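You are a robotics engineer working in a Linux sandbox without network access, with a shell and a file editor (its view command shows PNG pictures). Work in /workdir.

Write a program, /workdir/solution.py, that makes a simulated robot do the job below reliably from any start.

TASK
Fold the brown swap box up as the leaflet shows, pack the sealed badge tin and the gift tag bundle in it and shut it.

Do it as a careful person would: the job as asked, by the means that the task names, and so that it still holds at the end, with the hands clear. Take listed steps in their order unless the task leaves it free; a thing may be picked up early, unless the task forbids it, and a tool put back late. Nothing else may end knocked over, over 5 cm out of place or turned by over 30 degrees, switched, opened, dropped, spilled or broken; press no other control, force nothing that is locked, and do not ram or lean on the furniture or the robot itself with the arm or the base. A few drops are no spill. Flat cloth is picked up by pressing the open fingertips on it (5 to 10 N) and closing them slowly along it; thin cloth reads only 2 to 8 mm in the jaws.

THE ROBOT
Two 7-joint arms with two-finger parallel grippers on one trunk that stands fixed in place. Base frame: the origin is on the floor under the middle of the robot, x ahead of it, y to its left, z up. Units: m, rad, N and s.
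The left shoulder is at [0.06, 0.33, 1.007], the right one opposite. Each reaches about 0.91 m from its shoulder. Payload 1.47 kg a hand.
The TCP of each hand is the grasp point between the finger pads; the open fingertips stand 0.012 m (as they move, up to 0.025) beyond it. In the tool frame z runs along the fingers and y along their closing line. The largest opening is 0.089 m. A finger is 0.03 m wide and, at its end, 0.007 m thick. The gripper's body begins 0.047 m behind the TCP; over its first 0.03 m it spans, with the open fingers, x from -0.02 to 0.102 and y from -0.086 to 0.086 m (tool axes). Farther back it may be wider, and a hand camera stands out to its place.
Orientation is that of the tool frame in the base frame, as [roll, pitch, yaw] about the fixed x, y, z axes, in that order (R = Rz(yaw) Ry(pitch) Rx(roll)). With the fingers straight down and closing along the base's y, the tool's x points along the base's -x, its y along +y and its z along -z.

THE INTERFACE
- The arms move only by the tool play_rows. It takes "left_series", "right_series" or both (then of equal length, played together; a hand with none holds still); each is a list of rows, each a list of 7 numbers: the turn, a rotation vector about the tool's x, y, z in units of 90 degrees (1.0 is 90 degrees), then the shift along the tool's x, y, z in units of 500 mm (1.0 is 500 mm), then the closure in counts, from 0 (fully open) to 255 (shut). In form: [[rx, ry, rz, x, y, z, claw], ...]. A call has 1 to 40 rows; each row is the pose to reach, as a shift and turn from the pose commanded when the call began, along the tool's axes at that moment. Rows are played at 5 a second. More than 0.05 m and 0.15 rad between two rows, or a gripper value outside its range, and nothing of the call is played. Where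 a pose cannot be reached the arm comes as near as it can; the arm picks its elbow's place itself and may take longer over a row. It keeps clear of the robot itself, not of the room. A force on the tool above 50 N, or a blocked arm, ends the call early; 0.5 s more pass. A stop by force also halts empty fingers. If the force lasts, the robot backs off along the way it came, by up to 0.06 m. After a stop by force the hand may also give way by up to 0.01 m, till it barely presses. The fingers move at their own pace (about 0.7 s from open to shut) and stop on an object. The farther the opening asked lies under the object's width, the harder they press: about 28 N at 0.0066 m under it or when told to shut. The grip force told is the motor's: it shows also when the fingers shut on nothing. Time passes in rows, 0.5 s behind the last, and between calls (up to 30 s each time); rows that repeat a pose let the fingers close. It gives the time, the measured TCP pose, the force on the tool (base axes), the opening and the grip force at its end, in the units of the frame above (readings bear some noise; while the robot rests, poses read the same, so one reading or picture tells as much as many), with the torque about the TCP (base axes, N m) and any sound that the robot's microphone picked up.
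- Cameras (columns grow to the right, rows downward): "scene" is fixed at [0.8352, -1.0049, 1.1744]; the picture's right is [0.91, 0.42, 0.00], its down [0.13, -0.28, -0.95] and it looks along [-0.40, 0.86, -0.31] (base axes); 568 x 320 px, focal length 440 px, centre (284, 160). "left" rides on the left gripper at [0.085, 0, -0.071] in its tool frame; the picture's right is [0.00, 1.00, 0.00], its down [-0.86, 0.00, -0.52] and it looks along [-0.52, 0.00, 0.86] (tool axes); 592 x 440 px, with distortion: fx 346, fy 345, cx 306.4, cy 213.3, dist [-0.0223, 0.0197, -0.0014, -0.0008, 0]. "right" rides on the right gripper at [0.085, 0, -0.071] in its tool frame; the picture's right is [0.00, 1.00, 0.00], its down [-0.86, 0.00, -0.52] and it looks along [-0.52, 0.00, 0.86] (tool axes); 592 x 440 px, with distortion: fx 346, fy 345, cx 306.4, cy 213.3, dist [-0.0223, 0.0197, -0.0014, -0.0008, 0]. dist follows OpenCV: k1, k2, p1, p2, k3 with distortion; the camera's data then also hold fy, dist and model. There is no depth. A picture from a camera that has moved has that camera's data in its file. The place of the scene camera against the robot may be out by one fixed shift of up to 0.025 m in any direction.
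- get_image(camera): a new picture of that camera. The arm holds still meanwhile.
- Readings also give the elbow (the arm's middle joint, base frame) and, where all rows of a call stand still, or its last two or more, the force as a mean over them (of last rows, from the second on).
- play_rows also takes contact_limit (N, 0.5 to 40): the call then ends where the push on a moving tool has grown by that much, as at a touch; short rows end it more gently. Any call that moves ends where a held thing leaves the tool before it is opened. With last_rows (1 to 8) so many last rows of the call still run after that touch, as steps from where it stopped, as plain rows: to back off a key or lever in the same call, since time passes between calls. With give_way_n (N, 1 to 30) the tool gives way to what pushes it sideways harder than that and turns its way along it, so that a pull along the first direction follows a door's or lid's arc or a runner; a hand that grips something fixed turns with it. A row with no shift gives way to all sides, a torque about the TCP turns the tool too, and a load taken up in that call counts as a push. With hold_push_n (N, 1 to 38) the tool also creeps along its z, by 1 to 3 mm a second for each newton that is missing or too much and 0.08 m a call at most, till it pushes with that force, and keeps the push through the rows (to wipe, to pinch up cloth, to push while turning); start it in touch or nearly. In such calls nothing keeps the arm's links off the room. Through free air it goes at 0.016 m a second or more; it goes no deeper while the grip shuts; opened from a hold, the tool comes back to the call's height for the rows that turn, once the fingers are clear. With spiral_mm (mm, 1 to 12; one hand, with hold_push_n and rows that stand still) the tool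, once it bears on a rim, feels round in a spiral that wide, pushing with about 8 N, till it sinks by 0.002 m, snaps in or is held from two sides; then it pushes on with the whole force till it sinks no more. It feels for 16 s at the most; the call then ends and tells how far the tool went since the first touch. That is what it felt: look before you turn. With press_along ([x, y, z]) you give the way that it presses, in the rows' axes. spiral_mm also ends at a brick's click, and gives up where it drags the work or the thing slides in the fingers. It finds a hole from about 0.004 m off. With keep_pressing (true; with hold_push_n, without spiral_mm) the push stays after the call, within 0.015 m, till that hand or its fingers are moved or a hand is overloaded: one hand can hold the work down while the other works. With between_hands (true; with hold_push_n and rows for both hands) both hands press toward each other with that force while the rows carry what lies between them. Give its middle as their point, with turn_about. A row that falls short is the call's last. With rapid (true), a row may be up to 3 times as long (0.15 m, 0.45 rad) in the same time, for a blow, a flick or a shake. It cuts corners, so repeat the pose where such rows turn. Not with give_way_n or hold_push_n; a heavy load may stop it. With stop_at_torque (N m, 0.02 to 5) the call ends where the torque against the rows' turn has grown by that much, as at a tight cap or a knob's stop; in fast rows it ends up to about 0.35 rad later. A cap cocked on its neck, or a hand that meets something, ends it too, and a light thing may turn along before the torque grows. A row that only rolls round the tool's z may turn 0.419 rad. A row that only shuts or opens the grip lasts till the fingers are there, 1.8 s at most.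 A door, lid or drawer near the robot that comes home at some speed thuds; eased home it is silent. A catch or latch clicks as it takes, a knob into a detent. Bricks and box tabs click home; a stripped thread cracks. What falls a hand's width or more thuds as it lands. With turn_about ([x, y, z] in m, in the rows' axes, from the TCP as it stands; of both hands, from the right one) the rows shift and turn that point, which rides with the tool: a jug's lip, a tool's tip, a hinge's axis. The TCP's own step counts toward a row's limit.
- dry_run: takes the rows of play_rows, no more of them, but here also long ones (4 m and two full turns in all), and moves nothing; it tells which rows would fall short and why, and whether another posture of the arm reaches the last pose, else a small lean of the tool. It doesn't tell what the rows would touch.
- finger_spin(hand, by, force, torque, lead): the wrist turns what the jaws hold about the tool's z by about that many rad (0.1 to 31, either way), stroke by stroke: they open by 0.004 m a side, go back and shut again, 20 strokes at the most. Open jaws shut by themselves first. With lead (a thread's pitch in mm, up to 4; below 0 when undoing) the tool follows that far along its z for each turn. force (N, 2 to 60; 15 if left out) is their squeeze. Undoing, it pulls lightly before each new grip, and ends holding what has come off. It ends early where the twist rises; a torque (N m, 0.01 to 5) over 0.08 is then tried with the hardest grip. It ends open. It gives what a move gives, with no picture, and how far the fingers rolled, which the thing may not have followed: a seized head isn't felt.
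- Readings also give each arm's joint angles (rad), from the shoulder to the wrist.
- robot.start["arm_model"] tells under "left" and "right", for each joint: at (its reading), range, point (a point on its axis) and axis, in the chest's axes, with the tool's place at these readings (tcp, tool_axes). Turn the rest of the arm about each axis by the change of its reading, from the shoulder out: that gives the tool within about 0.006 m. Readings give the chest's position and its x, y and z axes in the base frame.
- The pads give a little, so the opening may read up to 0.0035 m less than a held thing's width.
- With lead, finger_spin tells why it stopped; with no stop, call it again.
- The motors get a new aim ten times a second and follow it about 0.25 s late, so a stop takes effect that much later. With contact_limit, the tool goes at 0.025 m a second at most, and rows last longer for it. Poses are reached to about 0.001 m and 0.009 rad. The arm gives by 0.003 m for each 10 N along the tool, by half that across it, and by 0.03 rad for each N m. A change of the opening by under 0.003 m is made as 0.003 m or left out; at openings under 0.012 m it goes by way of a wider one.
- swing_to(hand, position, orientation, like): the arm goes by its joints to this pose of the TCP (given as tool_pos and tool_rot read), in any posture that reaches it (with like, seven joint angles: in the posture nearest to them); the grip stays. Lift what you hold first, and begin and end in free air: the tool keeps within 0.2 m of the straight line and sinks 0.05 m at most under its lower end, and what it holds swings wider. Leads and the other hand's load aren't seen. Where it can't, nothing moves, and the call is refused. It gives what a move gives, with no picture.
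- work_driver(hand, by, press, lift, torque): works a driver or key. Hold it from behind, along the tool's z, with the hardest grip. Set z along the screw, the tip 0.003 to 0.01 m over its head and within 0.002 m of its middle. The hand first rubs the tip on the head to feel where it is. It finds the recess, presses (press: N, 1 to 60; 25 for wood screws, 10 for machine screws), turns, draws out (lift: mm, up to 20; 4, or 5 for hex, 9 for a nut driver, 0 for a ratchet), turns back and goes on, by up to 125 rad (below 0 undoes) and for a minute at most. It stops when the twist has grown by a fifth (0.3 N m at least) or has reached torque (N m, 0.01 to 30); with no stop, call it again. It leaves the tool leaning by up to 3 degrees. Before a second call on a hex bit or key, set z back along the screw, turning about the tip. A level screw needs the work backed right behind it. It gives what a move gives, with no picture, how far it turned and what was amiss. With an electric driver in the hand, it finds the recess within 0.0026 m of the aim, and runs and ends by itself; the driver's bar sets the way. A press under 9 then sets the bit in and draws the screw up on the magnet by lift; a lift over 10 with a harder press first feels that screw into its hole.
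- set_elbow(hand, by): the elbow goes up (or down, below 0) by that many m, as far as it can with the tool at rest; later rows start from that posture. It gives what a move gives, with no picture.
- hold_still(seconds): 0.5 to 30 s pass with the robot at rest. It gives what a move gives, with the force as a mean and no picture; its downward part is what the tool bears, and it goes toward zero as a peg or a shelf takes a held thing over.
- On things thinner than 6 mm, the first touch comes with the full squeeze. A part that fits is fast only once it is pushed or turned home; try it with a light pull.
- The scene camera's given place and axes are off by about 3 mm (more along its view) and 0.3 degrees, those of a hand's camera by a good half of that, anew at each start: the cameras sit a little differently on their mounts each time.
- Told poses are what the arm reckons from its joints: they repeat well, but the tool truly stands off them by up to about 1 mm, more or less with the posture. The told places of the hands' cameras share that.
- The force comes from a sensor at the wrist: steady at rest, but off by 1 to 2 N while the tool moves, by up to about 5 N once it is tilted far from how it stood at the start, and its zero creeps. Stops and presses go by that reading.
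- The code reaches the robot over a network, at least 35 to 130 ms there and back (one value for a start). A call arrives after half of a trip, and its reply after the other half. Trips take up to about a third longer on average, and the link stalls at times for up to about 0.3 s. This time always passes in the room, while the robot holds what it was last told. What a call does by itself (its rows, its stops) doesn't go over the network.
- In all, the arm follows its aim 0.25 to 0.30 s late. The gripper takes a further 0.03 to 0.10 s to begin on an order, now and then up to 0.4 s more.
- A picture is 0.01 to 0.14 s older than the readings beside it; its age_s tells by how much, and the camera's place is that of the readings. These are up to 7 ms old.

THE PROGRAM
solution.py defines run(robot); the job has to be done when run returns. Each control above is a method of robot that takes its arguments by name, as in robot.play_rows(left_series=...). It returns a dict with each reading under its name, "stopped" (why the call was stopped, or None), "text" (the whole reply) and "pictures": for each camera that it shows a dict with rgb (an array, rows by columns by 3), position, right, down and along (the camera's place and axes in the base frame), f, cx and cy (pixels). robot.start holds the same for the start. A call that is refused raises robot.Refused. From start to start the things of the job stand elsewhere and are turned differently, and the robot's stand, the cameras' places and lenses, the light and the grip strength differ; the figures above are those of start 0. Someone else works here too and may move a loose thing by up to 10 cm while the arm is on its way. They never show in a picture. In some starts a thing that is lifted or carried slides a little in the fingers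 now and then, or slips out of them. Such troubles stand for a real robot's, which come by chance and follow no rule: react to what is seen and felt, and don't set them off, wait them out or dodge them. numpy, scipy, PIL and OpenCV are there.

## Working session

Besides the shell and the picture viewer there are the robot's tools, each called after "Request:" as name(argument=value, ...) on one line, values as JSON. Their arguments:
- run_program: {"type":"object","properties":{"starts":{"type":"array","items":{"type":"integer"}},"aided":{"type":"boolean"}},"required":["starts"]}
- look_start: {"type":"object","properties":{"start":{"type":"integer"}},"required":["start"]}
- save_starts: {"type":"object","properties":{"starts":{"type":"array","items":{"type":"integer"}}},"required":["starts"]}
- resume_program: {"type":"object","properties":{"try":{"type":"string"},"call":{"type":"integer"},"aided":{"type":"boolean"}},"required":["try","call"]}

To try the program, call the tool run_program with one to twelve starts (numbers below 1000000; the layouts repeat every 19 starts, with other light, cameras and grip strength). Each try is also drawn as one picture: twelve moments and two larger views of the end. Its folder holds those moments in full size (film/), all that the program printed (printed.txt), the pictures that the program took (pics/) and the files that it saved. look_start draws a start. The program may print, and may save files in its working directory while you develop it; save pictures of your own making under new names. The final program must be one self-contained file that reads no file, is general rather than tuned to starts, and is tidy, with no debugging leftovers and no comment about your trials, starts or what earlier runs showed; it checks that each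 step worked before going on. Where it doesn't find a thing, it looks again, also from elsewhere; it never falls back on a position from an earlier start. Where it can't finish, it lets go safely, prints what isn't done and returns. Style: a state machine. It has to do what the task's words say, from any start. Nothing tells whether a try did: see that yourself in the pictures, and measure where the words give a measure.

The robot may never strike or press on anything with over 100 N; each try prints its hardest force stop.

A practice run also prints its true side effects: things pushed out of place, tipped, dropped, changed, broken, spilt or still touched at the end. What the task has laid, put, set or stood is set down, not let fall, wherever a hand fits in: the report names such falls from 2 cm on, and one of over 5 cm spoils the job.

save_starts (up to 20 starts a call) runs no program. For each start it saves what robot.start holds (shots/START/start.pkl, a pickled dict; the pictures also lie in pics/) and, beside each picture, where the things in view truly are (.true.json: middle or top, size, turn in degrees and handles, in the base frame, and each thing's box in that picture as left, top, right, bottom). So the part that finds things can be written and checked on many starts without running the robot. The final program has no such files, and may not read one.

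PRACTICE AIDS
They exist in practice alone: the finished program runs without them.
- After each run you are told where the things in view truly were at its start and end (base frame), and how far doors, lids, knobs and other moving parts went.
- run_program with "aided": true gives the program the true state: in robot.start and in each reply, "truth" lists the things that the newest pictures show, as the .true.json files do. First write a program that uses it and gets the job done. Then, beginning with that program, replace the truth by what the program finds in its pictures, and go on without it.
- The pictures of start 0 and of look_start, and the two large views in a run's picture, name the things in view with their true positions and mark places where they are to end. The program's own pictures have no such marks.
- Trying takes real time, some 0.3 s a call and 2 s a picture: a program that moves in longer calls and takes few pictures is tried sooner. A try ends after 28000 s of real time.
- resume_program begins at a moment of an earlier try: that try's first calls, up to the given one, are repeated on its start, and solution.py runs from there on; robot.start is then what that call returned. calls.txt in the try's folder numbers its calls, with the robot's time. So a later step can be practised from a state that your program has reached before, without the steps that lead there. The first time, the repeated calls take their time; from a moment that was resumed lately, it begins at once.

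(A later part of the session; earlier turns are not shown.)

```bash
cd /workdir/dev; cat src/p6*.py
```

```text
# ---------------------------------------------------------------- the folding moves, in the box frame

SIDES = (-1, 1)
FRONT, BACK = -1, 1
HALF, WALL, RIM_Y, RIM_Z, LID_LENGTH = 76.5, 43.1, -73, 46.5, 143


def flank(hinge, outward, camera):
    """Poses in the upright plane across a crease: q is (outward, up) from the crease; pad -1 is the outer one."""
    def at(q, tilt, width=0, pad=0):
        return hand_at(hinge + outward * q[0] + Z * q[1], lean(outward, tilt), -outward, camera, width, pad)
    return at


def card_point(start, angle, along):
    """The point on a panel's outer face, in the plane across its crease."""
    return start + along * polar(angle) + THICK / 2 * polar(angle - 90)


CREASE = np.array([0, THICK / 2])


def rim_end(front, rim):
    return CREASE + WALL * polar(front) + 6.9 * polar(front + rim)


def hold_plan(hand, end, y=35, tilt=42):
    """Pin the floor down with shut fingers, leaning away toward one end."""
    return [Way(hand, {name: [hand_at((0, end * y, z), lean(end * Y, tilt), Y, s * X)]
                       for name, z in (("over", 12), ("down", -2))}) for s in SIDES]


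def floor_plan(hand):
    """Pin the floor down between the standing walls."""
    return [Way(hand, {name: [hand_at((0, y, z), lean(-Y, tilt), np.cross(Z, camera), camera) for z in heights]
                       for name, heights in (("over", (65, 14)), ("down", (-2,)))})
            for camera, y, tilt in ((-Y, -30, 12), (Y, -30, 12), (-X, -22, 3), (X, -22, 3))]


def edge_legs(at, length):
    """Set the outer pad down beside a panel's edge, to lift the edge by friction."""
    return {name: [at(q, 4.5, 60, -1)] for name, q in
            (("beside", (length + 8, 8)), ("touch", (length + 8, -5)), ("lifted", length * polar(50)))}


def side_way(hand, s, end, ramp):
    """Lift a side's edge, then get a finger under it and sweep it well past upright."""
    at, length = flank(s * HALF * X + end * 15 * Y, s * X, end * Y), 43.5

    def under(angle):
        tilt, overlap = np.interp(angle, [45, 90], [ramp, 3]), np.interp(angle, [12, 30, 60], [5, 7, 9])
        q = (card_point(CREASE, angle, length) - overlap * polar(90 - tilt) if angle + tilt < 90
             else card_point(CREASE, angle, length - overlap))
        return at((q[0], max(q[1], 3 + 6 * sind(tilt))), tilt, 60, -1)

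    return Way(hand, {**edge_legs(at, length),
                      "enter": [shifted(under(12), s * 8 * X + up * Z) for up in (20, 0)] + [under(12)],
                      "sweep": [under(a) for a in (*np.linspace(17, 138, 24), 148, 158, 158)],
                      "return": [under(a) for a in range(135, 60, -10)] + [shifted(under(65), s * 5 * X + 30 * Z)]},
               bias=(25 - ramp) / 10, outward=s * X, length=length)


def side_plan(hands, box, s):
    return [held(hold_plan(hands[-end], -end), [side_way(hands[end], s, end, ramp) for ramp in (25, 15)])
            for end in (FRONT, BACK)]


def ear_way(hand, s, end, side, first, top, fingers, bias):
    """Sweep an ear inward with shut fingers, from the angle first to the angle top."""
    up, inward = s * X * cosd(side) + Z * sind(side), Z * cosd(side) - s * X * sind(side)
    root = np.array([s * HALF, end * 73.2, THICK / 2]) + 34 * up
    radius = 32 if end == FRONT else 29
    R = hand_at(root, fingers, X, end * Y).R

    def at(angle):
        away = unit((end * Y * sind(angle) - inward * cosd(angle)) * [1, 1, 0])
        offset = THICK / 2 + 16 * abs(away @ R[:, 0]) + 12.5 * abs(away @ R[:, 1])
        touch = root + radius * (end * Y * cosd(angle) + inward * sind(angle))
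        return hand_at(touch + away * offset + fingers * 14, fingers, X, end * Y)

    return Way(hand, {"enter": [shifted(at(first), 40 * Z), at(first)],
                      "sweep": [at(a) for a in (*np.arange(first + 7, top, 7), top, top, 140, 120, 100, 80, 65)],
                      "leave": [shifted(at(65), 50 * Z)]}, bias)


def ear_plan(hand, box, s, end, first, top):
    side = box[sided("side", s)] if box[sided("side", s)] > 45 else 68
    leans = [(-Z, 0), (lean(end * Y, 12), 1), (lean(X, 10), 1), (lean(-X, 10), 1)]
    return [ear_way(hand, s, end, side, first, top, fingers, bias) for fingers, bias in leans]


def ears_plan(hands, box, end):
    top = 153 if end == FRONT else 158
    return held(hold_plan(hands[-end], -end, 25, 36), *(ear_plan(hands[end], box, s, end, -20, top) for s in SIDES))


def front_way(hand, camera):
    """Lift the inner wall's edge, take hold of it and swing the front wall up by it."""
    at = flank(-HALF * Y, -Y, camera)

    def grip(front, roll, width=0):
        start = rim_end(front, np.interp(roll, [0, 60, 150], [0, 10, 12]))
        q = card_point(start, front + roll, 19)
        return at(q, 90 - front - roll, max(width, 3), -1)._replace(width=width)

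    opened = grip(50, 30)._replace(width=50)
    return Way(hand, {**edge_legs(flank(-121 * Y, -Y, camera), 45),
                      "enter": [at(q, tilt, 30, -1) for q, tilt in
                                (((100, 26), 30), ((100, 6), 30), ((80, 6), 30), ((72, 12), 28))] + [grip(5, 58, 30)],
                      "grip": [grip(5, 58, w) for w in (20, 10, 0)],
                      "swing": [grip(a, np.interp(a, [5, 45, 92], [58, 50, 15])) for a in np.linspace(10, 92, 9)]
                      + [grip(80, 20), grip(65, 25), grip(50, 30)],
                      "leave": [opened, backed(opened, 50)]}, outward=-Y, length=45)


def front_plan(hands, box):
    return held(hold_plan(hands[BACK], BACK, 30, 35), [front_way(hands[FRONT], s * X) for s in SIDES])


def upright_way(hand, box):
    """Press both back ears down by their tips, first one and then the other, which holds the sides upright."""
    def ear(s, side, above=0):
        return np.array([s * (HALF + 34 * cosd(side) - 41 * sind(side) - 3), 0,
                         THICK / 2 + 34 * sind(side) + 41 * cosd(side) + above])

    def at(left, right, y):
        closing, width = unit(right - left), min(norm(right - left), OPEN)
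        return hand_at(right - closing * width / 2 + y * Y, across(lean(Y, 8), closing), closing, Y, width)

    left, right = (np.clip(box[sided("side", s)], 60, 76) for s in SIDES)
    return Way(hand, {"over": [at(ear(-1, left, 18), ear(1, right, 9), 84)],
                      "down": [at(ear(-1, left, 11), ear(1, right), 84), at(ear(-1, left, 6), ear(1, 83), 81),
                               at(ear(-1, left), ear(1, 83), 81), at(ear(-1, 78), ear(1, 86), 77),
                               at(ear(-1, 91), ear(1, 91), 73)]})


def rim_way(hand, camera):
    """Push the front wall upright and bend its rim over the ears."""
    plane = flank(-HALF * Y, -Y, camera)

    def at(front, rim, angle, tilt, beyond=0):
        q = card_point(rim_end(front, rim), angle, 7.5)
        return plane(q - 6 * polar(180 - tilt) + beyond * polar(270 - tilt), tilt)

    return Way(hand, {
        "enter": [backed(at(20, 0, 45, 52), 55), at(20, 0, 45, 52)],
        "raise": [at(*a) for a in ((45, 0, 75, 50), (60, 0, 92, 48), (75, 2, 110, 45), (90, 4, 128, 40))],
        "bend": [at(*a) for a in ((92, 8, 150, 30, 1), (92, 20, 155, 25, 3), (92, 40, 160, 20, 4),
                                  (92, 60, 170, 10, 4), (92, 80, 180, 0, 4), *[(92, 90, 180, 0, 6)] * 3)],
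        "leave": [at(*a) for a in ((90, 50, 160, 20, -2), (80, 40, 140, 30, -4), (60, 35, 120, 35, -6),
                                   (40, 35, 100, 40, -15))]})


def roll_way(hand, s, camera):
    """Roll the inner wall over with the inner finger, until the two walls lie between the pads."""
    plane = flank(-HALF * Y + s * 48 * X, -Y, camera)

    def at(front, angle):
        q = card_point(rim_end(front, np.interp(angle - front, [40, 70, 90, 130], [24, 45, 55, 62])), angle, 27)
        if angle < 165:
            return plane(q - 6 * np.clip((135 - angle) / 15, 0, 1) * polar(135), 45, 42, 1)
        gap = np.array([2, np.interp(angle, [175, 220], [31, 29])]) - q
        return plane(q, np.degrees(np.arctan2(-gap[1], gap[0])), norm(gap), 1)

    return Way(hand, {
        "enter": [shifted(at(35, 80), 40 * Z), at(35, 80)],
        "roll": [at(*a) for a in ((55, 105), (72, 125), (88, 145), (91, 160), (91, 175), (91, 190), (91, 205), (91, 220))],
        "pinch": [plane((1.5, z), 0, width, -1) for width, z in ((20, 25), (13.6, 17))],
        "tight": [plane((1.5, 17), 0, 10, -1)._replace(width=0)] * 3, "loose": [plane((1.5, 17), 0, 13.6, -1)] * 3})


def tab_way(hand, s, rearward):
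    """Press the rim down beside the other hand, so that the tabs enter their slots."""
    toward, tilt = s * X * cosd(rearward) + Y * sind(rearward), 30 + rearward / 7

    def at(y, z):
        return hand_at([s * 54, y, z + 6 * sind(tilt)] - 5 * toward, lean(toward, tilt), toward, Y)

    return Way(hand, {"over": [at(30, 95), at(RIM_Y, 75), at(RIM_Y, 54)], "down": [at(RIM_Y, 44)]})


def seat_plan(hand):
    return [Way(hand, {"over": [hand_at((0, RIM_Y, 56), -Z, X, end * Y)],
                       "down": [hand_at((0, RIM_Y, 42), -Z, X, end * Y)]}) for end in (FRONT, BACK)]


def lock_plan(hands, box):
    upright = upright_way(hands[BACK], box)
    rolls = [(s, roll_way(hands[FRONT], s, camera * X)) for s in SIDES for camera in SIDES]
    return (upright, beside(upright, [rim_way(hands[FRONT], s * X) for s in SIDES]),
            [(beside(upright, roll), beside(roll, [tab_way(hands[BACK], -s, a) for a in (0, 35, 60)])) for s, roll in rolls],
            seat_plan(hands[FRONT]))


def grip_ways(hand, foot, outward, angle, thick):
    """Take hold of a standing wall from above."""
    up = outward * cosd(angle) + Z * sind(angle)
    ways = []
    for s in SIDES:
        poses = [hand_at(foot + up * high, -up, outward, s * np.cross(Z, outward), width)
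                 for high, width in ((62, 56), (16, 56), (14, thick))]
        ways.append(Way(hand, {"enter": poses[:2], "grip": poses[2:]}, thick=thick))
    return ways


def wall_grip_plan(hand):
    return grip_ways(hand, RIM_Y * Y, -Y, 90, 9)


def slide_ways(box, goal):
    """Slide the box by any wall that stands. The leg 'slide' is in the base frame."""
    grips = []
    for hand in HANDS:
        for s in SIDES:
            side = box[sided("side", s)]
            for angle in (side, 88) if side > 50 else ():
                grips += grip_ways(hand, s * HALF * X + Z * THICK / 2, s * X, angle, 3)
    return [Way(grip.hand, {"slide": [in_base(b, grip.legs["grip"][0]._replace(width=0)) for b in between(box, goal)]},
                grip=grip) for grip in grips]


def lid_frame(back, lid=0):
    """The middle of the lid's hinge, the direction along the lid, and its inward normal."""
    return (np.r_[0, CREASE + WALL * polar(back)] + HALF * Y, np.r_[0, polar(back + lid)],
            np.r_[0, polar(back + lid + 90)])


def back_way(hand, s, rearward):
    """With the box tipped forward, get a finger under a wing's root and swing the back wall up."""
    def at(x, back, behind):
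        _, along, inward = lid_frame(back)
        return hand_at([s * x, HALF, THICK / 2] + along * 82 - inward * behind, lean(toward, 47), np.cross(Z, toward), Z)

    toward = s * X * cosd(rearward) + Y * sind(rearward)
    return Way(hand, {"enter": [at(135, 18, 9), at(90, 18, 12)],
                      "take": [at(90, a, 14) for a in (19, 21, 23, 25)],
                      "swing": [at(90, a, np.interp(a, [30, 90], [15, 8])) for a in (*range(30, 96, 5), 95, 95)],
                      "leave": [at(90, a, 16) for a in (85, 70, 55, 40, 32)] + [at(140, 32, 16)]},
               bias=rearward / 10)


def back_plan(hands, box):
    """The back ears are first pressed flat: while they stand out over the crease they jam the back wall."""
    return held(wall_grip_plan(hands[FRONT]), [back_way(hands[BACK], s, a) for s in SIDES for a in (0, 20, 35)],
                *(ear_plan(hands[BACK], box, s, BACK, 50, 177) for s in SIDES))


def lid_at_rest(box):
    return (box["back"], box["lid"]) if box["back"] > 15 else (38, 2)


def twist_way(hand, s, rest, camera):
    """Grip a wing along its crease and twist it past upright."""
    def at(back, angle, width=0, u=108, tool=None):
        hinge, along, inward = lid_frame(back)
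        _, axis, normal = lid_frame(back if tool is None else tool)
        tip = hinge + s * 72 * X + along * u + 30 * (s * X * cosd(angle) + inward * sind(angle))
        return hand_at(tip, -axis, normal * cosd(angle) - s * X * sind(angle),
                       camera * (s * X * cosd(angle) + normal * sind(angle)), width)

    return Way(hand, {"enter": [at(rest, 0, 80, 170, 60), at(rest, 0, 80, 108, 60)],
                      "grip": [at(55, 0, 40, 108, 63), at(68, 0, 12), at(68, 0)],
                      "twist": [at(68, a) for a in (*np.linspace(10, 118, 11), 118, 90, 75, 60)] + [at(55, 58), at(rest, 58)],
                      "leave": [at(rest, 58, 30), at(rest, 58, 30, 200)]})


def squeeze_way(hand, s, rest, camera):
    """Pinch a wing flat onto the lid between the fingertips' corners."""
    def at(back, lid, behind, angle, gap=0, drop=0, out=0):
        hinge, along, inward = lid_frame(back, lid)
        root = hinge + s * 72 * X + along * 100
        rear = root - s * X * behind - inward * (THICK / 2 + drop)
        q = card_point(np.zeros(2), angle, 28) + gap * polar(angle - 90)
        fore = root + s * X * q[0] + inward * q[1]
        closing = unit(fore - rear)
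        fingers = unit(across(-along * cosd(20) - s * X * sind(20), closing))
        aside = s * np.cross(fingers, closing)
        aside *= np.sign(aside @ (s * X))
        return hand_at((rear + fore) / 2 + 16 * aside - fingers * out, fingers, closing, camera * aside, norm(fore - rear))

    low = rest[0] - 2, rest[1]
    return Way(hand, {
        "enter": [at(*low, 12, 55, 14, 13, 75), at(*low, 12, 55, 14, 13), at(48, 10, 12, 55, 14)],
        "fold": [at(48, 10, *a) for a in ((14, 58), (20, 75), (27, 95), (28, 115), (28, 135), (28, 155), (28, 170))],
        "grip": [at(48, 10, 28, 179)._replace(width=0)],
        "leave": [at(48, 10, 28, a, 2) for a in (165, 140, 115, 90)]
        + [at(48, 10, 28, 80, 8), at(*low, 28, 80, 10, 10), at(*low, 28, 80, 10, 10, 80)]})


def wing_plan(hands, box, s):
    back, lid = lid_at_rest(box)
    return held(floor_plan(hands[FRONT]), [twist_way(hands[BACK], s, back + 0.7 * lid, c) for c in SIDES],
                [squeeze_way(hands[BACK], s, (back, lid), c) for c in SIDES])


def flap_way(hand, rest, camera):
    """Grip the flap and bend it only so far that it stays springy: its spring is what holds the lid shut."""
    def at(t, angle, width=0, out=0):
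        hinge, along, inward = lid_frame(*(np.array(rest) * (1 - t) + np.array([25, 0]) * t))
        flap = along * cosd(angle) + inward * sind(angle)
        return hand_at(hinge + along * LID_LENGTH + flap * (15 + out), -flap, np.cross(X, flap), camera, width)

    return Way(hand, {"enter": [at(0, 0, 80, 50), at(0, 0, 80)], "grip": [at(0, 0)],
                      "twist": [at(t, 100 * t) for t in np.linspace(0.1, 1, 10)]
                      + [at(t, 50 + 50 * t) for t in np.linspace(1, 0, 6)],
                      "leave": [at(0, 50, 30), at(0, 50, 30, 40)]})


def flap_plan(hands, box):
    return held(floor_plan(hands[FRONT]), [flap_way(hands[BACK], lid_at_rest(box), s * X) for s in SIDES])


def rim_hold_plan(hand):
    """Steady the box by its rim, leaning clear of the closing lid."""
    fingers = lean(-Y, 45)
    tip = np.array([0, RIM_Y, RIM_Z]) + 6 * np.cross(X, fingers)
    return [Way(hand, {name: [hand_at(tip + Z * up, fingers, Y, s * X)] for name, up in (("over", 8), ("down", -5))})
            for s in SIDES]


def lid_way(hand, rest, camera):
    """Bring the lid over with shut fingers from behind."""
    def at(back, lid, u, tilt, gap=0):
        hinge, along, inward = lid_frame(back, lid)
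        fingers = lean(Y, tilt)
        closing = np.cross(fingers, X)
        corner = 6 * closing * np.clip(closing @ inward / 0.25, -1, 1)
        return hand_at(hinge + along * u - inward * (THICK / 2 + gap) - corner, fingers, closing, camera)

    back, lid = rest
    return Way(hand, {
        "enter": [at(back - 12, lid, 135, 58, 14)],
        "raise": [at(*a) for a in ((back - 12, lid, 135, 58), (back, lid + 1, 128, 55), (55, 14, 120, 55),
                                   (74, 16, 105, 55), (85, 20, 80, 55), (90, 30, 55, 52))],
        "lower": [at(90, a, 50, tilt) for a, tilt in ((45, 48), (58, 44), (68, 40), (68, 40))],
        "tuck": [at(90, a, 50, 38) for a in (73, 77, 81, 85, 85)],
        "shut": [at(90, a, 50, 35) for a in (90, 93, 96, 96)],
        "leave": [at(90, 90, 50, 35, gap) for gap in (8, 60)]})


def blade_way(hand):
    """Push the flap back behind the front wall with the side of the shut fingers."""
    fingers = lean(-Y, 10)

    def at(y, z):
        return hand_at(np.array([0, y, z]) - 16 * np.cross(X, fingers), fingers, X, -Y)

    return Way(hand, {"enter": [at(-110, 62)],
                      "push": [at(*a) for a in ((-88, 61), (-80, 57), (-72, 55), (-67, 54), (-63, 54), (-63, 54))],
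                      "leave": [at(-100, 60)]})


def shut_plan(hands, box):
    blade = blade_way(hands[FRONT])
    lids = [lid_way(hands[BACK], lid_at_rest(box), s * X) for s in SIDES]
    return seat_plan(hands[FRONT]), rim_hold_plan(hands[FRONT]), beside(blade, lids), blade


def drag_ways(hand, box, goal):
    """Slide the flat blank along under the shut fingers. These poses are in the base frame."""
    spots = [(0, y) for y in range(-150, 251, 50)] + [(x, y) for x in (-100, 100) for y in (-90, 0, 90)]
    stages = between(box, goal)
    ways = []
    for spot, tilt, roll in itertools.product(spots, (0, 18, 32), (0, -70, 70)):
        toward = unit(stages[4].to_box(SHOULDER[hand]) * [1, 1, 0] - [*spot, 0])
        camera = turn(Z, roll) @ -toward
        pose = hand_at([*spot, THICK + 15 * sind(tilt)], lean(toward, tilt), np.cross(Z, camera), camera)
        ways.append(Way(hand, {"slide": [in_base(b, pose) for b in stages]}, tilt / 12 + abs(roll) / 70, spot=np.array(spot)))
    return ways


def view_ways(hand, target, azimuth, down, distance=380, tilt=26):
    """Poses that look at a point from about this direction, with about this direction downward in the picture."""
    ways = []
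    for aside, flatter, roll in itertools.product((0, -20, 20, -45, 45), (0, -13), range(0, 360, 30)):
        toward = np.r_[polar(azimuth + aside), 0]
        eye = target + distance * (toward * sind(tilt + flatter) + Z * cosd(tilt + flatter))
        lower = turn(Z, roll) @ down
        ways.append(Way(hand, {"view": [camera_at(eye, target, lower)]},
                        (aside / 25) ** 2 + abs(flatter) / 10 + 2 * sind(roll) ** 2 + 1.5 * (1 - lower @ toward)))
    return ways


def park_ways(hand):
    side = np.sign(SHOULDER[hand][1])
    return [Way(hand, {"park": [hand_at((x, side * y, 1040), -Z, Y, X, OPEN)]}, bias)
            for x, y, bias in ((270, 560, 0), (200, 620, 1), (330, 450, 2))]


# ---------------------------------------------------------------- carrying the tin and the tags

SLOTS = {"tags": (28, 0, 0), "tin": (-31, 2, 90)}


def grasp_way(hand, kind, tilt):
    """Take a thing across its width, in its own frame. The hand leans so that both pads stay level."""
    tip = Y * 8 * sind(tilt) + Z * (5 + 15 * abs(sind(tilt)))
    pose = hand_at(tip, lean(-Y, tilt), X, Y, KINDS[kind].width)
    wide = pose._replace(width=OPEN - 4)
    return Way(hand, {"over": [shifted(wide, 75 * Z)], "down": [wide]}, abs(tilt) / 15, grasp=pose, tilt=tilt)


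def slots(kind, box, s):
    x, y, yaw = SLOTS[kind]
    return [Thing(kind, box.to_base([s * x, y, THICK]), box["yaw"] + yaw + half) for half in (0, 180)]


def box_balls(box):
    cloud = box.cloud()[::3]
    cloud = cloud[cloud[:, 2] > TABLE_Z + 0.008]
    return np.c_[cloud, np.zeros(len(cloud))]


def carry_ways(way, start, goal, box, room):
    """Paths from one place to another that keep the thing level and just clear of what it passes."""
    cloud, ways = box.cloud(), []
    t = np.linspace(0, 1, 13)[:, None]
    middle, aside = (start.origin + goal.origin) / 2, np.cross(Z, unit(goal.origin - start.origin))
    twist = wrap(goal.yaw - start.yaw)
    for bulge, spin in itertools.product(np.arange(-0.6, 0.61, 0.1), (twist, twist - 360 * np.sign(twist))):
        path = (1 - t) ** 2 * start.origin + 2 * t * (1 - t) * (middle + aside * bulge) + t ** 2 * goal.origin
        under = np.where(norm((path[:, None] - cloud)[..., :2]) < 0.08, cloud[:, 2], 0).max(1)
        path[:, 2] = ndimage.maximum_filter1d(np.maximum(under + 0.012, TABLE_Z + 0.028), 3)
        poses = [in_base(Thing(start.kind, p, start.yaw + spin * k), way.grasp) for p, k in zip(path, t[:, 0])]
        bias = ((path[:, 2].max() - TABLE_Z) / 0.04 + abs(bulge) / 0.15 + abs(spin) / 180
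                + excess(-room.clearance(path[2:-2]).min(), -0.06, 0.008) + excess(-room.on_table(path).min(), -0.02, 0.01))
        ways.append(Way(way.hand, {"carry": poses}, bias, heights=path[:, 2]))
    return ways
```

```bash
cd /workdir/dev; cat src/p0*.py src/p1*.py src/p4*.py
```

```text
"""Fold the swap box as its leaflet shows, pack the tin and the tags, and shut it.

Lengths on the box are in mm and angles in degrees; the base frame is in m. The box
frame has its origin under the middle of the box's floor, y toward the lid, z up.
"""
import contextlib
import copy
import enum
import itertools
import re
from collections import namedtuple
from functools import partial

import cv2
import numpy as np
from scipy import ndimage
from scipy.spatial.transform import Rotation

HANDS = ("left", "right")
X, Y, Z = np.eye(3)
TABLE_Z = 0.735


class Trouble(Exception):
    """A step did not go as it should."""


class OutOfReach(Trouble):
    """An arm could not get to a pose."""


# ---------------------------------------------------------------- geometry

def sind(a):
    return np.sin(np.radians(a))


def cosd(a):
    return np.cos(np.radians(a))


def polar(a):
    return np.array([cosd(a), sind(a)])


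def wrap(a):
    return (a + 180) % 360 - 180


def norm(v):
    return np.linalg.norm(v, axis=-1)


def dot(a, b):
    return (a * b).sum(-1)


def unit(v):
    v = np.asarray(v, float)
    return v / np.maximum(norm(v), 1e-9)[..., None]


def across(v, axis):
    """The part of v at right angles to a unit axis."""
    return v - axis * dot(v, axis)[..., None]


def turn(axis, angle):
    """Rotation matrices about an axis, for one angle or many."""
    return Rotation.from_rotvec(np.multiply.outer(np.radians(angle), axis)).as_matrix()


def rotvec(R):
    return Rotation.from_matrix(R).as_rotvec()


# ---------------------------------------------------------------- the blank

Panel = namedtuple("Panel", "parent hinge outward outline")
THICK = 3.0


def _panels():
    """The flat blank. A name ending in - or + lies on that side of the box's x."""
    def both(*half):
        return np.array(list(half) + [(-x, y) for x, y in reversed(half)], float)

    panels = {
        "floor": Panel(None, 0, Z, both((76.5, -76.5), (76.5, 76.5))),
        "front": Panel("floor", 76.5, -Y, both((76.5, -76.5), (76.5, -119.6))),
        "rim": Panel("front", 119.6, -Y, both((74, -119.6), (74, -126.5))),
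        "inner": Panel("rim", 126.5, -Y, both((73, -126.5), (70, -166.7), (60, -166.7),
                                              (58, -169.7), (26, -169.7), (24, -166.7))),
        "back": Panel("floor", 76.5, Y, both((76.5, 76.5), (76.5, 119.6))),
        "lid": Panel("back", 119.6, Y, both((72, 119.6), (72, 262.6))),
        "flap": Panel("lid", 262.6, Y, both((66, 262.6), (55, 296.4))),
    }
    halves = {
        "side": ("floor", 76.5, X, [(76.5, -73.2), (119.6, -73.2), (119.6, 73.2), (76.5, 73.2)]),
        "front ear": ("side", 73.2, -Y, [(78.5, -73.2), (117, -73.2), (117, -110), (107.5, -128.5),
                                         (78.5, -128.5)]),
        "back ear": ("side", 73.2, Y, [(78.5, 73.2), (117, 73.2), (117, 102), (107, 122.3), (78.5, 122.3)]),
        "wing": ("lid", 72, X, [(72, 124), (82, 129), (93, 141), (106, 164), (106, 241), (72, 255)]),
    }
    for s in (-1, 1):
        for name, (parent, hinge, outward, outline) in halves.items():
            parent = parent if parent in panels else sided(parent, s)
            panels[sided(name, s)] = Panel(parent, hinge, outward * [s, 1, 1], np.array(outline) * [s, 1])
    return panels


def sided(name, s):
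    return name + ("+" if s > 0 else "-")


def along_outline(outline, step):
    """Points spaced along a polygon, and the direction of its edge at each."""
    points, directions = [], []
    for a, b in zip(outline, np.roll(outline, -1, 0)):
        n = max(1, round(norm(b - a) / step))
        points += [a + (b - a) * (i + 0.5) / n for i in range(n)]
        directions += [unit(b - a)] * n
    return np.array(points), np.array(directions)


def both_faces(points):
    return np.vstack([np.c_[points, np.full(len(points), z)] for z in (0, THICK)])


PANELS = _panels()
HINGES = [name for name in PANELS if name != "floor"]
CORNERS = {name: both_faces(p.outline) for name, p in PANELS.items()}
EDGE_POINTS = {name: both_faces(along_outline(p.outline, 5)[0]) for name, p in PANELS.items()}
EDGE_AHEAD = {name: both_faces(sum(along_outline(p.outline, 5))) for name, p in PANELS.items()}


class Box:
    """The box's place on the table and the angles of its creases."""

    def __init__(self, x=0.0, y=0.0, yaw=0.0, z=TABLE_Z, **angles):
        self.state = {"x": x, "y": y, "yaw": yaw, "z": z, **dict.fromkeys(HINGES, 0.0), **angles}

    def __getitem__(self, name):
        return self.state[name]

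    def but(self, changes):
        return Box(**{**self.state, **changes})

    @property
    def origin(self):
        return np.array([self["x"], self["y"], self["z"]])

    @property
    def axes(self):
        return turn(Z, self["yaw"])

    def to_base(self, points):
        return self.origin + np.asarray(points) @ self.axes.T / 1000

    def to_box(self, points):
        return (points - self.origin) @ self.axes * 1000

    def folded(self, flat):
        """Where points given on the flat panels now lie, by panel, in the box frame."""
        frames = {None: (np.eye(3), np.zeros(3))}
        for name, panel in PANELS.items():
            R, t = frames[panel.parent]
            if panel.parent:
                n, a = panel.outward, self[name]
                fold = (np.eye(3) + (cosd(a) - 1) * (np.outer(n, n) + np.outer(Z, Z))
                        + sind(a) * (np.outer(Z, n) - np.outer(n, Z)))
                pivot = n * panel.hinge + Z * THICK / 2
                R, t = R @ fold, t + R @ (pivot - fold @ pivot)
            frames[name] = R, t
        return [points @ frames[name][0].T + frames[name][1] for name, points in flat.items()]

    def cloud(self, flat=EDGE_POINTS):
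        return self.to_base(np.vstack(self.folded(flat)))


# ---------------------------------------------------------------- the arms

Pose = namedtuple("Pose", "p R width")
SHOULDER = {"left": np.array([0.06, 0.33, 1.007]), "right": np.array([0.06, -0.33, 1.007])}
UPPER_ARM, FOREARM, WRIST_OFFSET, HAND_LENGTH = 0.2977, 0.3512, 0.076, 0.247
OPEN = 88.7


def other(hand):
    return HANDS[hand == "left"]


def tip_length(width):
    """How far the fingertips stand beyond the TCP, in m."""
    return np.sqrt(0.055 ** 2 - (0.035465 - (OPEN - width) / 2000) ** 2) - 0.030039


def lean(toward, angle):
    """The direction of the fingers when the wrist leans that way from upright."""
    return -Z * cosd(angle) - toward * sind(angle)


def hand_at(tip, fingers, closing, camera, width=0.0, pad=0):
    """The pose with the fingertips' middle at tip, or one pad's tip (-1 or 1 along closing)."""
    z = unit(fingers)
    y = unit(across(closing, z))
    R = np.column_stack([np.cross(y, z), y, z])
    p = (np.asarray(tip) - y * pad * width / 2) / 1000 - z * tip_length(width)
    return Pose(p, R if R[:, 0] @ camera >= 0 else R * [-1, -1, 1], width)


def camera_at(eye, target, down):
    """The pose from which the hand's camera shows target clear of the fingers."""
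    sight = unit(target - eye)
    down = unit(across(down, sight))
    R = np.column_stack([np.cross(down, sight), down, sight]) @ turn(X, -9)
    R = R @ np.array([[0, 1, 0], [-0.8552, 0, -0.5182], [-0.5182, 0, 0.8552]])
    return Pose(eye / 1000 - R @ [0.085, 0, -0.071], R, OPEN)


def shifted(pose, by):
    return pose._replace(p=pose.p + np.asarray(by) / 1000)


def backed(pose, by):
    return shifted(pose, -by * pose.R[:, 2])


def in_base(frame, pose):
    return Pose(frame.origin + frame.axes @ pose.p, frame.axes @ pose.R, pose.width)


def halfway(hand, a, b):
    """An easy pose between two others, high up on an arc about the shoulder."""
    spokes = across(np.array([a.p, b.p]) - SHOULDER[hand], Z)
    ahead = unit(unit(spokes).sum(0))
    tip = across(SHOULDER[hand], Z) + ahead * np.clip(norm(spokes).mean(), 0.35, 0.5) + Z * max(a.p[2], b.p[2], 1.02)
    return hand_at(tip * 1000, -Z, np.cross(Z, ahead), ahead, a.width)


def posture(hand, p, R):
    """Elbow-up joint angles (degrees) for many poses, with the wrist's and the elbow's places."""
    z = R[..., 2]
    root = p - HAND_LENGTH * z - SHOULDER[hand]
    forearm = unit(root - 0.25 * Z)
    for _ in range(4):
        out = unit(across(forearm, z))
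        wrist = root - WRIST_OFFSET * out
        ahead = unit(wrist * [1, 1, 0])
        span = norm(wrist)
        pitch = np.degrees(np.arctan2(norm(wrist[..., :2]), wrist[..., 2]))
        upper, lower = (np.degrees(np.arccos(np.clip((a * a + span ** 2 - b * b) / (2 * a * span), -1, 1)))
                        for a, b in ((UPPER_ARM, FOREARM), (FOREARM, UPPER_ARM)))
        slope = (pitch + lower + 12.75)[..., None]
        forearm = ahead * sind(slope) + Z * cosd(slope)

    def angle(a, b, about):
        return np.degrees(np.arctan2(dot(np.cross(a, b), about), dot(a, b)))

    bend = unit(np.cross(forearm, z))
    joints = np.stack([angle(ahead, X, Z), pitch - upper - 10.16, 0 * span, upper + lower + 22.91,
                       angle(bend, np.cross(Z, ahead), forearm), angle(forearm, z, bend),
                       angle(R[..., 0], out, z)], -1)
    joints[..., ::2] *= np.sign(SHOULDER[hand][1])
    rise = (pitch - upper)[..., None]
    elbow = UPPER_ARM * (ahead * sind(rise) + Z * cosd(rise))
    return joints, wrist + SHOULDER[hand], elbow + SHOULDER[hand]


BALL_RADII = np.array([14, 14, 16, 16, 18, 18, 28, 28, 24, 20, 40, 40, 44, 48, 60, 50, 52, 55, 65, 60, 65]) / 1000
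FINGER_BALLS = 6


def balls(hand, p, R, width):
    """Centres of the balls that stand for fingers, camera, gripper and arm, with the arm's joint angles."""
    joints, wrist, elbow = posture(hand, p, R)
    local = []
    for w in width:
        tip = tip_length(w) * 1000
        pairs = [(w / 2 + 6, tip - 10), (w / 2 + 8, tip - 35), (36 + 0.37 * w, tip - 66), (26, -70)]
        local.append([(0, s * y, z) for y, z in pairs for s in (-1, 1)]
                     + [(92, 0, -83), (55, 0, -110), (0, -18, -115), (0, 18, -115), (0, 0, -165), (0, 0, -225)])
    gripper = p[..., None, :] + np.array(local) / 1000 @ np.swapaxes(R, -1, -2)
    arm = [*np.linspace(wrist, elbow, 5), (elbow + SHOULDER[hand]) / 2, 0 * elbow + SHOULDER[hand]]
    return np.concatenate([gripper, np.stack(arm, -2)], -2), joints, wrist


def arm_balls(hand, poses):
    """The balls of one arm at each of these poses, as x, y, z and radius."""
    centres = balls(hand, *(np.array(values) for values in zip(*poses)))[0]
    return np.concatenate([centres, np.broadcast_to(BALL_RADII[:, None], (*centres.shape[:2], 1))], -1)


def arms_gap(a, b):
    """The least distance between two arms, given the centres of their balls."""
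    squares = dot(a, a)[..., None] + dot(b, b)[..., None, :] - 2 * a @ np.swapaxes(b, -1, -2)
    return (np.sqrt(np.abs(squares)) - BALL_RADII - BALL_RADII[:, None]).min((-1, -2))


class Rig:
    """Moves the hands through poses of the base frame and keeps their last readings."""

    def __init__(self, robot):
        self.robot = robot
        self.reply = robot.start
        self.clicks = 0
        self.aim = {hand: self.pose(hand) for hand in HANDS}

    def pose(self, hand):
        R = Rotation.from_euler("xyz", self.reply[hand + "_tool_rot"]).as_matrix()
        return Pose(np.array(self.reply[hand + "_tool_pos"]), R, self.reply[hand + "_width"] * 1000)

    def force(self, hand):
        return np.array(self.reply[hand + "_wrist_force"])

    def sync(self, hand):
        self.aim[hand] = self.pose(hand)._replace(width=self.aim[hand].width)

    def call(self, control, **arguments):
        try:
            reply = getattr(self.robot, control)(**arguments)
        except self.robot.Refused as refusal:
            raise OutOfReach(f"{control} was refused: {refusal}") from None
        self.clicks += sum(line.count("click") for line in reply["text"].splitlines() if "heard" in line)
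        return reply

    def view(self, hand):
        view = View(hand, self.call("get_image", camera=hand)["pictures"][hand])
        view.hide(arm_balls(other(hand), [self.pose(other(hand))])[0])
        return view

    def swing(self, hand, pose):
        self.reply = self.call("swing_to", hand=hand, position=pose.p.tolist(),
                               orientation=Rotation.from_matrix(pose.R).as_euler("xyz").tolist(),
                               like=np.radians(posture(hand, pose.p, pose.R)[0]).tolist())
        self.sync(hand)
        if self.reply["stopped"]:
            raise Trouble(self.reply["stopped"])

    def rows(self, paths, step, spin):
        """Paths of equal length cut into rows of at most step mm and spin degrees."""
        rows, last = [], {hand: self.aim[hand] for hand in paths}
        for poses in zip(*paths.values()):
            goal = dict(zip(paths, poses))
            twist = {h: rotvec(last[h].R.T @ goal[h].R) for h in paths}
            size = max(max(norm(goal[h].p - last[h].p) * 1000 / step, np.degrees(norm(twist[h])) / spin) for h in paths)
            count = max(1, int(np.ceil(size - 1e-6)))
            for t in np.arange(1, count + 1) / count:
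                rows.append({h: Pose(a.p + (goal[h].p - a.p) * t, a.R @ Rotation.from_rotvec(twist[h] * t).as_matrix(),
                                     a.width + (goal[h].width - a.width) * t) for h, a in last.items()})
            last = goal
        return rows

    def series(self, hand, rows):
        p, R, _ = self.aim[hand]
        return [[*(rotvec(R.T @ row[hand].R) / (np.pi / 2)).tolist(), *((row[hand].p - p) @ R / 0.5).tolist(),
                 float(np.clip(255 * (1 - row[hand].width / OPEN), 0, 255))] for row in rows]

    def play(self, paths, step=30, spin=7.5, carrying=False, along=None, **options):
        """Play paths, by hand. Returns True if a touch that was asked for ended them."""
        rows, slips = self.rows(paths, step, spin), 0
        while rows:
            if along is not None:
                options["press_along"] = (along @ self.aim[next(iter(paths))].R).tolist()
            self.reply = self.call("play_rows", **{h + "_series": self.series(h, rows[:40]) for h in paths}, **options)
            stopped = self.reply["stopped"] or ""
            short = [line for line in self.reply["text"].splitlines() if "out of reach" in line]
            row = re.search(r"in row (\d+)", stopped)
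            done = min(int(row[1]) if row else 40, 40, len(rows))
            self.aim.update(rows[done - 1])
            if stopped or short:
                for hand in paths:
                    self.sync(hand)
            if "as much as was asked" in stopped and not short:
                return True
            if "left the tool" in stopped and not carrying and slips < 4:
                slips += 1
                rows = self.rows({h: [r[h] for r in rows[done - 1:]] for h in paths}, step * 1.01, spin * 1.01)
            elif stopped:
                raise Trouble(stopped)
            elif short and max(map(float, re.findall(r"short by ([\d.]+) m", short[0])), default=1) > 0.003:
                raise OutOfReach(short[0])
            else:
                rows = rows[done:]
        return False

    def go(self, hand, *poses, **options):
        return self.play({hand: poses}, **options)

    def grip(self, hand, width, **options):
        self.go(hand, self.aim[hand]._replace(width=width), **options)
        return self.pose(hand).width

    def push(self, hand, force, along, poses, **options):
        """Follow poses while pushing with a steady force."""
        self.go(hand, *poses, hold_push_n=force, along=along, **options)
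        self.sync(hand)

    def press(self, hand, force, rows=8, along=-Z, **options):
        self.push(hand, force, along, [self.aim[hand]] * rows, **options)

    def unload(self, hand, by):
        """Back off from a push; only in free air does the hand stand where it was told."""
        self.sync(hand)
        self.go(hand, shifted(self.aim[hand], by))
        self.sync(hand)
```

```bash
cd /workdir/dev; cat debug.py; cat b.sh build.sh ed.py; cat x3.py; for s in 2 13 17; do echo == $s; grep -n "shut" ../runs/072_start$s/log.txt | head -5; done
```

```text
# ================= DEBUG (never part of the final program)
import json, pickle, time, os, traceback
RESUME = None; STEPS = None; ONCE = False
#CONFIG
NAME={'left side':'side-','right side':'side+','left front ear':'front ear-','right front ear':'front ear+','left back ear':'back ear-','right back ear':'back ear+','front wall':'front','wall top':'rim','inner wall':'inner','back wall':'back','lid':'lid','left lid wing':'wing-','right lid wing':'wing+','lid flap':'flap'}
SH={'side-':'S-','side+':'S+','front ear-':'FE-','front ear+':'FE+','back ear-':'BE-','back ear+':'BE+','front':'FW','rim':'WT','inner':'IW','back':'BW','lid':'LID','wing-':'W-','wing+':'W+','flap':'FL'}
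class D: calls=0; pics=0; T={}; shown={}; traced={}; job=None; clock=0; match=0
def truebox():
    T=D.T
    if 'brown swap box' not in T: return None
    b=T['brown swap box']; c=np.array(b['centre']); a=np.radians(b['yaw'])
    loc={'left side':(-76.5,0),'right side':(76.5,0),'front wall':(0,-76.5),'back wall':(0,76.5)}
    A=[(0,0)];B=[c[:2]]
    for n,l in loc.items():
        if 'brown swap box '+n in D.now: A.append(l);B.append(T['brown swap box '+n]['pivot'][:2])
    A=np.array(A)/1000;B=np.array(B); ma=A.mean(0);mb=B.mean(0)
    if len(A)>=4:
        a0=A-ma;b0=B-mb; a2=np.arctan2((a0[:,0]*b0[:,1]-a0[:,1]*b0[:,0]).sum(),(a0*b0).sum()); a+=0.5*((a2-a+np.pi)%(2*np.pi)-np.pi)
    o=mb-turn(Z,np.degrees(a))[:2,:2]@ma
    return Box(o[0],o[1],np.degrees(a),**{v:T['brown swap box '+k]['now'] for k,v in NAME.items() if 'brown swap box '+k in T})
def changed():
    tb=truebox()
    if tb is None: return ''
    o=[]
    for n in SH:
        if abs(tb[n]-D.shown.get(n,0))>2.5: o.append(f'{SH[n]}={tb[n]:.0f}'); D.shown[n]=tb[n]
    if D.job.box is not None:
        e=tb.to_box(D.job.box.origin); y=wrap(D.job.box['yaw']-tb['yaw'])
        if norm(e[:2])>2 or abs(y)>1.5: o.append(f'off({e[0]:.0f},{e[1]:.0f},{y:.0f})')
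    return ' '.join(o)
def log(*a):
    with open('log.txt','a') as f: print(f'[{D.calls}]',*a,file=f)
    if os.environ.get('MOCK'): _print(f'[{D.calls}]',*a,flush=True)
_print=print
def print(*a,**k):
    if 'file' in k: return _print(*a,**k)
    with open('log.txt','a') as f: _print(*a,file=f)
    _print(*[str(x)[:110] for x in a],flush=True)
def trace(control,k,r):
    tb=truebox() or D.job.box
    if tb is None or control=='get_image': return
    hands=[h for h in HANDS if h+'_series' in k or k.get('hand')==h]; o=[]
    for h in HANDS:
        if h in hands or h in D.job.busy:
            R=Rotation.from_euler('xyz',r[h+'_tool_rot']).as_matrix(); w=r[h+'_width']*1000; p=np.array(r[h+'_tool_pos'])+R[:,2]*tip_length(min(w,OPEN))
            o.append(f"{h[0].upper() if h in hands else h[0]}{np.round(tb.to_box(p)).astype(int).tolist()} w{w:.0f} F{np.round(np.array(r[h+'_wrist_force'])@tb.axes).astype(int).tolist()}".replace(', ',','))
    opt=' '.join(f'{a[:7]}={b}' for a,b in k.items() if a in('hold_push_n','contact_limit','keep_pressing'))
    now={n:round(tb[n]) for n in SH}; ch=' '.join(f'{SH[n]}={v}' for n,v in now.items() if abs(v-D.traced.get(n,0))>1); D.traced.update({n:v for n,v in now.items() if abs(v-D.traced.get(n,0))>1})
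    pos=(round(tb['x']*1000),round(tb['y']*1000),round(tb['yaw']))
    if np.abs(np.array(pos)-D.traced.get('pos',0)).max()>1: D.traced['pos']=pos; ch+=f' @{pos}'
    with open('trace.txt','a') as f: _print(D.calls,control[:4],opt,*o,ch,(r.get('stopped') or '')[:40],file=f)
def patch(cls,name):
    def deco(f):
        old=getattr(cls,name); setattr(cls,name,lambda self,*a,**k: f(old,self,*a,**k))
    return deco
@patch(Rig,'call')
def _(old,self,control,**k):
    r=old(self,control,**k); D.calls+=1; D.clock=r.get('clock',D.clock)
    if r.get('truth'): D.now={t['name']:t for t in r['truth']}; D.T.update(D.now)
    trace(control,k,r)
    for l in r['text'].splitlines():
        if 'heard' in l or 'out of reach' in l: log('   *',l[:160])
    if r.get('stopped') and 'as much as' not in r['stopped']: log('   !!',r['stopped'][:140])
    return r
@patch(Rig,'view')
def _(old,self,hand):
    v=old(self,hand); D.pics+=1; v.index=D.pics; v.call=D.calls; v.arm=arm_balls(other(hand),[self.pose(other(hand))])[0].tolist(); return v
@patch(Eyes,'fit')
def _(old,self,*a,**k):
    r=old(self,*a,**k); D.match=r[1]; D.sd=r[2]; return r
@patch(Eyes,'agreement')
def _(old,self,*a,**k):
    r=old(self,*a,**k)
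    if r<0.93: log(f'   agreement {r:.2f}')
    return r
@patch(Bench,'measure')
def _(old,self,views,creases,guesses=()):
    prior=self.box; t=time.process_time()
    try: old(self,views,creases,guesses)
    finally:
        tb=truebox(); b=self.box
        with open('measures.jsonl','a') as f: f.write(json.dumps({'call':D.calls,'views':[(v.index,v.hand,v.call) for v in views],'prior':prior.state,'guesses':list(guesses),'arms':[v.arm for v in views],'creases':{k:[float(x) for x in v] for k,v in creases.items()},'fixed':list(self.fixed),'truth':tb and tb.state,'got':b.state,'error':{h:e.tolist() for h,e in self.eyes.error.items()}},default=float)+'\n')
        if tb:
            e=tb.to_box(b.origin)
            log(f"  see {'+'.join(v.hand[0]+str(v.index) for v in views)} m={D.match:.2f} err({e[0]:.1f},{e[1]:.1f},{wrap(b['yaw']-tb['yaw']):.1f})",*[f'{SH[n]} {b[n]:.0f}/{tb[n]:.0f}' for n in SH if n in creases or abs(b[n]-tb[n])>7])
        else: log(f"  see {'+'.join(v.hand[0]+str(v.index) for v in views)} m={D.match:.2f} ({b['x']:.3f},{b['y']:.3f},{b['yaw']:.0f})",*[f'{SH[n]} {b[n]:.0f}' for n in creases])
def force(self,h): return np.round(self.rig.force(h)@self.box.axes).astype(int).tolist()
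@patch(Bench,'follow')
def _(old,self,way,name,*a,**k):
    r=old(self,way,name,*a,**k); c=changed(); f=force(self,way.hand)
    if c or norm(np.array(f))>8: log('   ',way.hand[0],name,f,c)
    return r
@patch(Bench,'lift_edge')
def _(old,self,way,*a):
    r=old(self,way,*a); log('    edge',changed()); return r
@patch(Bench,'pinch')
def _(old,self,hand,*a):
    try: old(self,hand,*a)
    finally: log(f'    pinch {self.rig.pose(hand).width:.1f}',changed())
def flat(p): return [p] if isinstance(p,Way) else [w for q in p for w in flat(q)]
def explain(pl,plan,frame,obs=()):
    c,ch=pl.choose(plan,frame,obs); o=[]
    for i,w in enumerate(flat(ch)):
        t=pl.strains(w,frame.origin[None],frame.axes[None],obs); t={k:round(float(v[0])) for k,v in t.items() if v[0]>1.5}
        if t: o.append(f"{i}{w.hand[0]}:{list(w.legs)[min(1,len(w.legs)-1)]}"+str(t).replace("'",''))
    return c,' '.join(o)
@patch(Bench,'choose')
def _(old,self,plan,frame,obstacles=(),limit=60):
    r=old(self,plan,frame,obstacles,np.inf); c,why=explain(self.planner,r,frame,obstacles)
    if c>5: log(f'    cost {c:.0f}',why)
    if c>limit: raise Trouble('there is no room for this move')
    return r
def things_err(self):
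    o=[]
    for k,n in (('tags','gift tag bundle'),('tin','sealed badge tin')):
        if k in self.things and n in D.T:
            t=self.things[k]; e=(t.origin-D.T[n]['centre'])*1000
            if norm(e[:2])>4 or D.T[n]['tilt']>5: o.append(f"{k} err({e[0]:.0f},{e[1]:.0f}) tilt {D.T[n]['tilt']}")
        elif k not in self.things: o.append(k+' unknown')
    return o
for _n in ('drag','slide'):
    @patch(Job,_n)
    def _(old,self,goal,n=_n):
        b=self.box; log(f"  {n} ({b['x']:.3f},{b['y']:.3f},{b['yaw']:.0f}) -> ({goal['x']:.3f},{goal['y']:.3f},{goal['yaw']:.0f})"); old(self,goal)
@patch(Job,'transfer')
def _(old,self,cost,way,thing,goal):
    log(f'  transfer {thing.kind} {way.hand} tilt {way.tilt} cost {cost:.1f} {np.round(thing.origin[:2],3)} {thing.yaw:.0f} -> {np.round(goal.origin[:2],3)} {goal.yaw:.0f}')
    old(self,cost,way,thing,goal); log('    done',*things_err(self))
@patch(Rig,'press')
def _(old,self,hand,force,*a,**k):
    p=self.aim[hand].p; old(self,hand,force,*a,**k)
    if k.get('keep_pressing'):
        c=changed(); dz=(self.aim[hand].p-p)[2]*1000
        if abs(dz)>4 or '=' in c: log(f'    press {force} dz {dz:.1f} Fz {self.force(hand)[2]:.0f}',c)
KEEP=('hands','heading','slot_side','troubles','moves','before','finished','carrying','packed','busy','parked','fixed')
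def dump(self,state):
    if self.box is None or not self.hands: return
    if not os.path.exists('room.pkl'): pickle.dump({k:(v.astype(np.float16) if v.ndim==3 else v) for k,v in self.planner.room.__dict__.items()},open('room.pkl','wb'))
    d={k:getattr(self,k) for k in KEEP if hasattr(self,k)}
    d.update(state=state,todo=len(self.todo),box=self.box.state,things={k:tuple(t) for k,t in self.things.items()},error=self.eyes.error,aim={h:tuple(p) for h,p in self.rig.aim.items()},T=D.T,shown=D.shown,pics=D.pics,clicks=self.rig.clicks)
    pickle.dump(d,open(f'job_{D.calls}.pkl','wb'))
for _n in ('survey','arrange','work','inspect','recover','finish'):
    @patch(Job,_n)
    def _(old,self,n=_n):
        if n in ('arrange','inspect'): dump(self,n)
        if n=='work': log(f'== {self.todo[0].name}  t={D.clock:.0f}',*things_err(self))
        if n in ('recover','finish'): log('==',n,changed())
        if n=='arrange' and (ONCE and self.troubles or STEPS and len(self.todo)<=D.first-STEPS) or n=='recover' and ONCE: log('stop',changed()); return State.END
        t=time.process_time(); r=old(self)
        if n=='survey':
            b=self.box; tb=truebox(); log(f"survey m={D.match:.2f} ({b['x']:.3f},{b['y']:.3f},{b['yaw']:.0f})",tb and np.round(tb.to_box(b.origin)[:2],1),*things_err(self))
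        if n=='finish' and truebox(): tb=truebox(); log('final',*[f'{SH[n]}={tb[n]:.0f}' for n in SH],f't={D.clock:.0f}')
        return r
#EXPERIMENT
def run(robot):
    job=D.job=Job(robot); D.now={t['name']:t for t in robot.start.get('truth') or []}; D.T.update(D.now)
    D.first=len(job.todo)
    if not RESUME: return job.run()
    folder,call=RESUME; d=pickle.load(open(f'/workdir/runs/{folder}/job_{call}.pkl','rb')); D.calls=call
    room=Room.__new__(Room); room.__dict__.update({k:(v.astype(float) if v.ndim==3 else v) for k,v in pickle.load(open(f'/workdir/runs/{folder}/room.pkl','rb')).items()})
    job.planner=Planner(room); job.todo=job.todo[-d['todo']:]; job.box=Box(**d['box']); job.things={k:Thing(*t) for k,t in d['things'].items()}
    job.eyes.error=d['error']; job.rig.aim={h:Pose(*p) for h,p in d['aim'].items()}; job.rig.clicks=d['clicks']; D.T={**d['T'],**D.T}; D.shown=d['shown']; D.pics=d['pics']
    for k in KEEP:
        if k in d: setattr(job,k,d[k])
    D.first=len(job.todo); job.troubles=0
    json.dump({'pics':D.pics},open('first.json','w'))
    if 'experiment' in globals(): return experiment(job)
    job.survey=lambda: State[d['state'].upper()]
    job.run()
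#!/bin/bash
# b.sh ["python config line"] [experiment file]
cd /workdir/dev
cat src/p*.py > ../solution.py
python3 - "$1" "$2" <<'P'
import sys
s=open('debug.py').read().replace('#CONFIG',sys.argv[1])
if sys.argv[2]: s=s.replace('#EXPERIMENT',open(sys.argv[2]).read())
open('../solution.py','a').write(s)
P
python3 -m py_compile ../solution.py && wc -l ../solution.py
#!/bin/bash
# build.sh [debug]
cd /workdir/dev
cat src/p*.py > ../solution.py
[ "$1" = debug ] && cat debug.py >> ../solution.py
python3 -m py_compile ../solution.py && wc -l ../solution.py
def sub(f,a,b,n=1):
    f='/workdir/dev/'+f; s=open(f).read(); assert a in s,(f,a); open(f,'w').write(s.replace(a,b) if n==0 else s.replace(a,b,n))
def cut(f,a,b,new):
    f='/workdir/dev/'+f; s=open(f).read(); i=s.index(a); j=s.index(b,i+1) if b else len(s); open(f,'w').write(s[:i]+new+s[j:])
P0,P1,P2,P3,P4,P5,P6,P7,P8=['src/'+n+'.py' for n in ('p0_head','p1_box','p2_vision','p3_room','p4_arm','p5_plan','p6_moves','p7_bench','p8_job')]
def ear_way2(hand, s, end, side, fingers, bias):
    up, inward = s * X * cosd(side) + Z * sind(side), Z * cosd(side) - s * X * sind(side)
    root = np.array([s * HALF, end * 73.2, THICK / 2]) + 34 * up
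    radius = 29
    R = hand_at(root, fingers, X, end * Y).R
    def at(angle):
        away = unit((end * Y * sind(angle) - inward * cosd(angle)) * [1, 1, 0])
        offset = THICK / 2 + 16 * abs(away @ R[:, 0]) + 12.5 * abs(away @ R[:, 1])
        touch = root + radius * (end * Y * cosd(angle) + inward * sind(angle))
        return hand_at(touch + away * offset + fingers * 14, fingers, X, end * Y)
    return Way(hand, {"enter": [shifted(at(60), 40 * Z), at(60)],
                      "sweep": [at(a) for a in np.linspace(70, 160, 10)], "more":[at(a) for a in (168,176,184,192,200)],
                      "back":[at(a) for a in (160,140,120,100,80)],
                      "leave": [shifted(at(80), 50 * Z)]}, bias)
def experiment(job):
    grip,way=job.choose(job.todo[0].plan(job.hands,job.box),job.box,limit=999)
    job.grip_wall(grip); job.glance(way.hand)
    for s in SIDES:
        w=ear_way2(way.hand,s,BACK,88,-Z,0)
        job.approach(w,'enter'); job.follow(w,'sweep')
        for p in job.leg(w,'more'): job.rig.go(w.hand,p)
        job.follow(w,'back'); job.follow(w,'leave')
    job.grip_wall=lambda w:None
    old=Bench.follow
    def follow(self,way,name,*a,**k):
        if name!='swing': return old(self,way,name,*a,**k)
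        for p in self.leg(way,name)[::2]: self.rig.go(way.hand,p)
    Bench.follow=follow
    raise_back(job,(grip,way))
== 2
135:[562] == shut the lid  t=1157
144:[590]     l shut [-1, 1, 6] LID=88 FL=-26 off(-3,4,0)
147:Trying to shut the lid: the box does not look as it should
150:Trying to shut the lid: the box does not look as it should
153:Trying to shut the lid: the box does not look as it should
== 13
146:[700] == shut the lid  t=1397 tags err(4,1) tilt 0
155:[728]     r shut [3, 3, 10] LID=87 FL=20
158:Trying to shut the lid: the box does not look as it should
161:Trying to shut the lid: the box does not look as it should
164:Trying to shut the lid: the box does not look as it should
== 17
132:[574] == shut the lid  t=1173
142:[601]     l shut [-1, 1, 4] LID=93 FL=87 off(-1,4,-0)
146:The box is folded, packed and shut.
```

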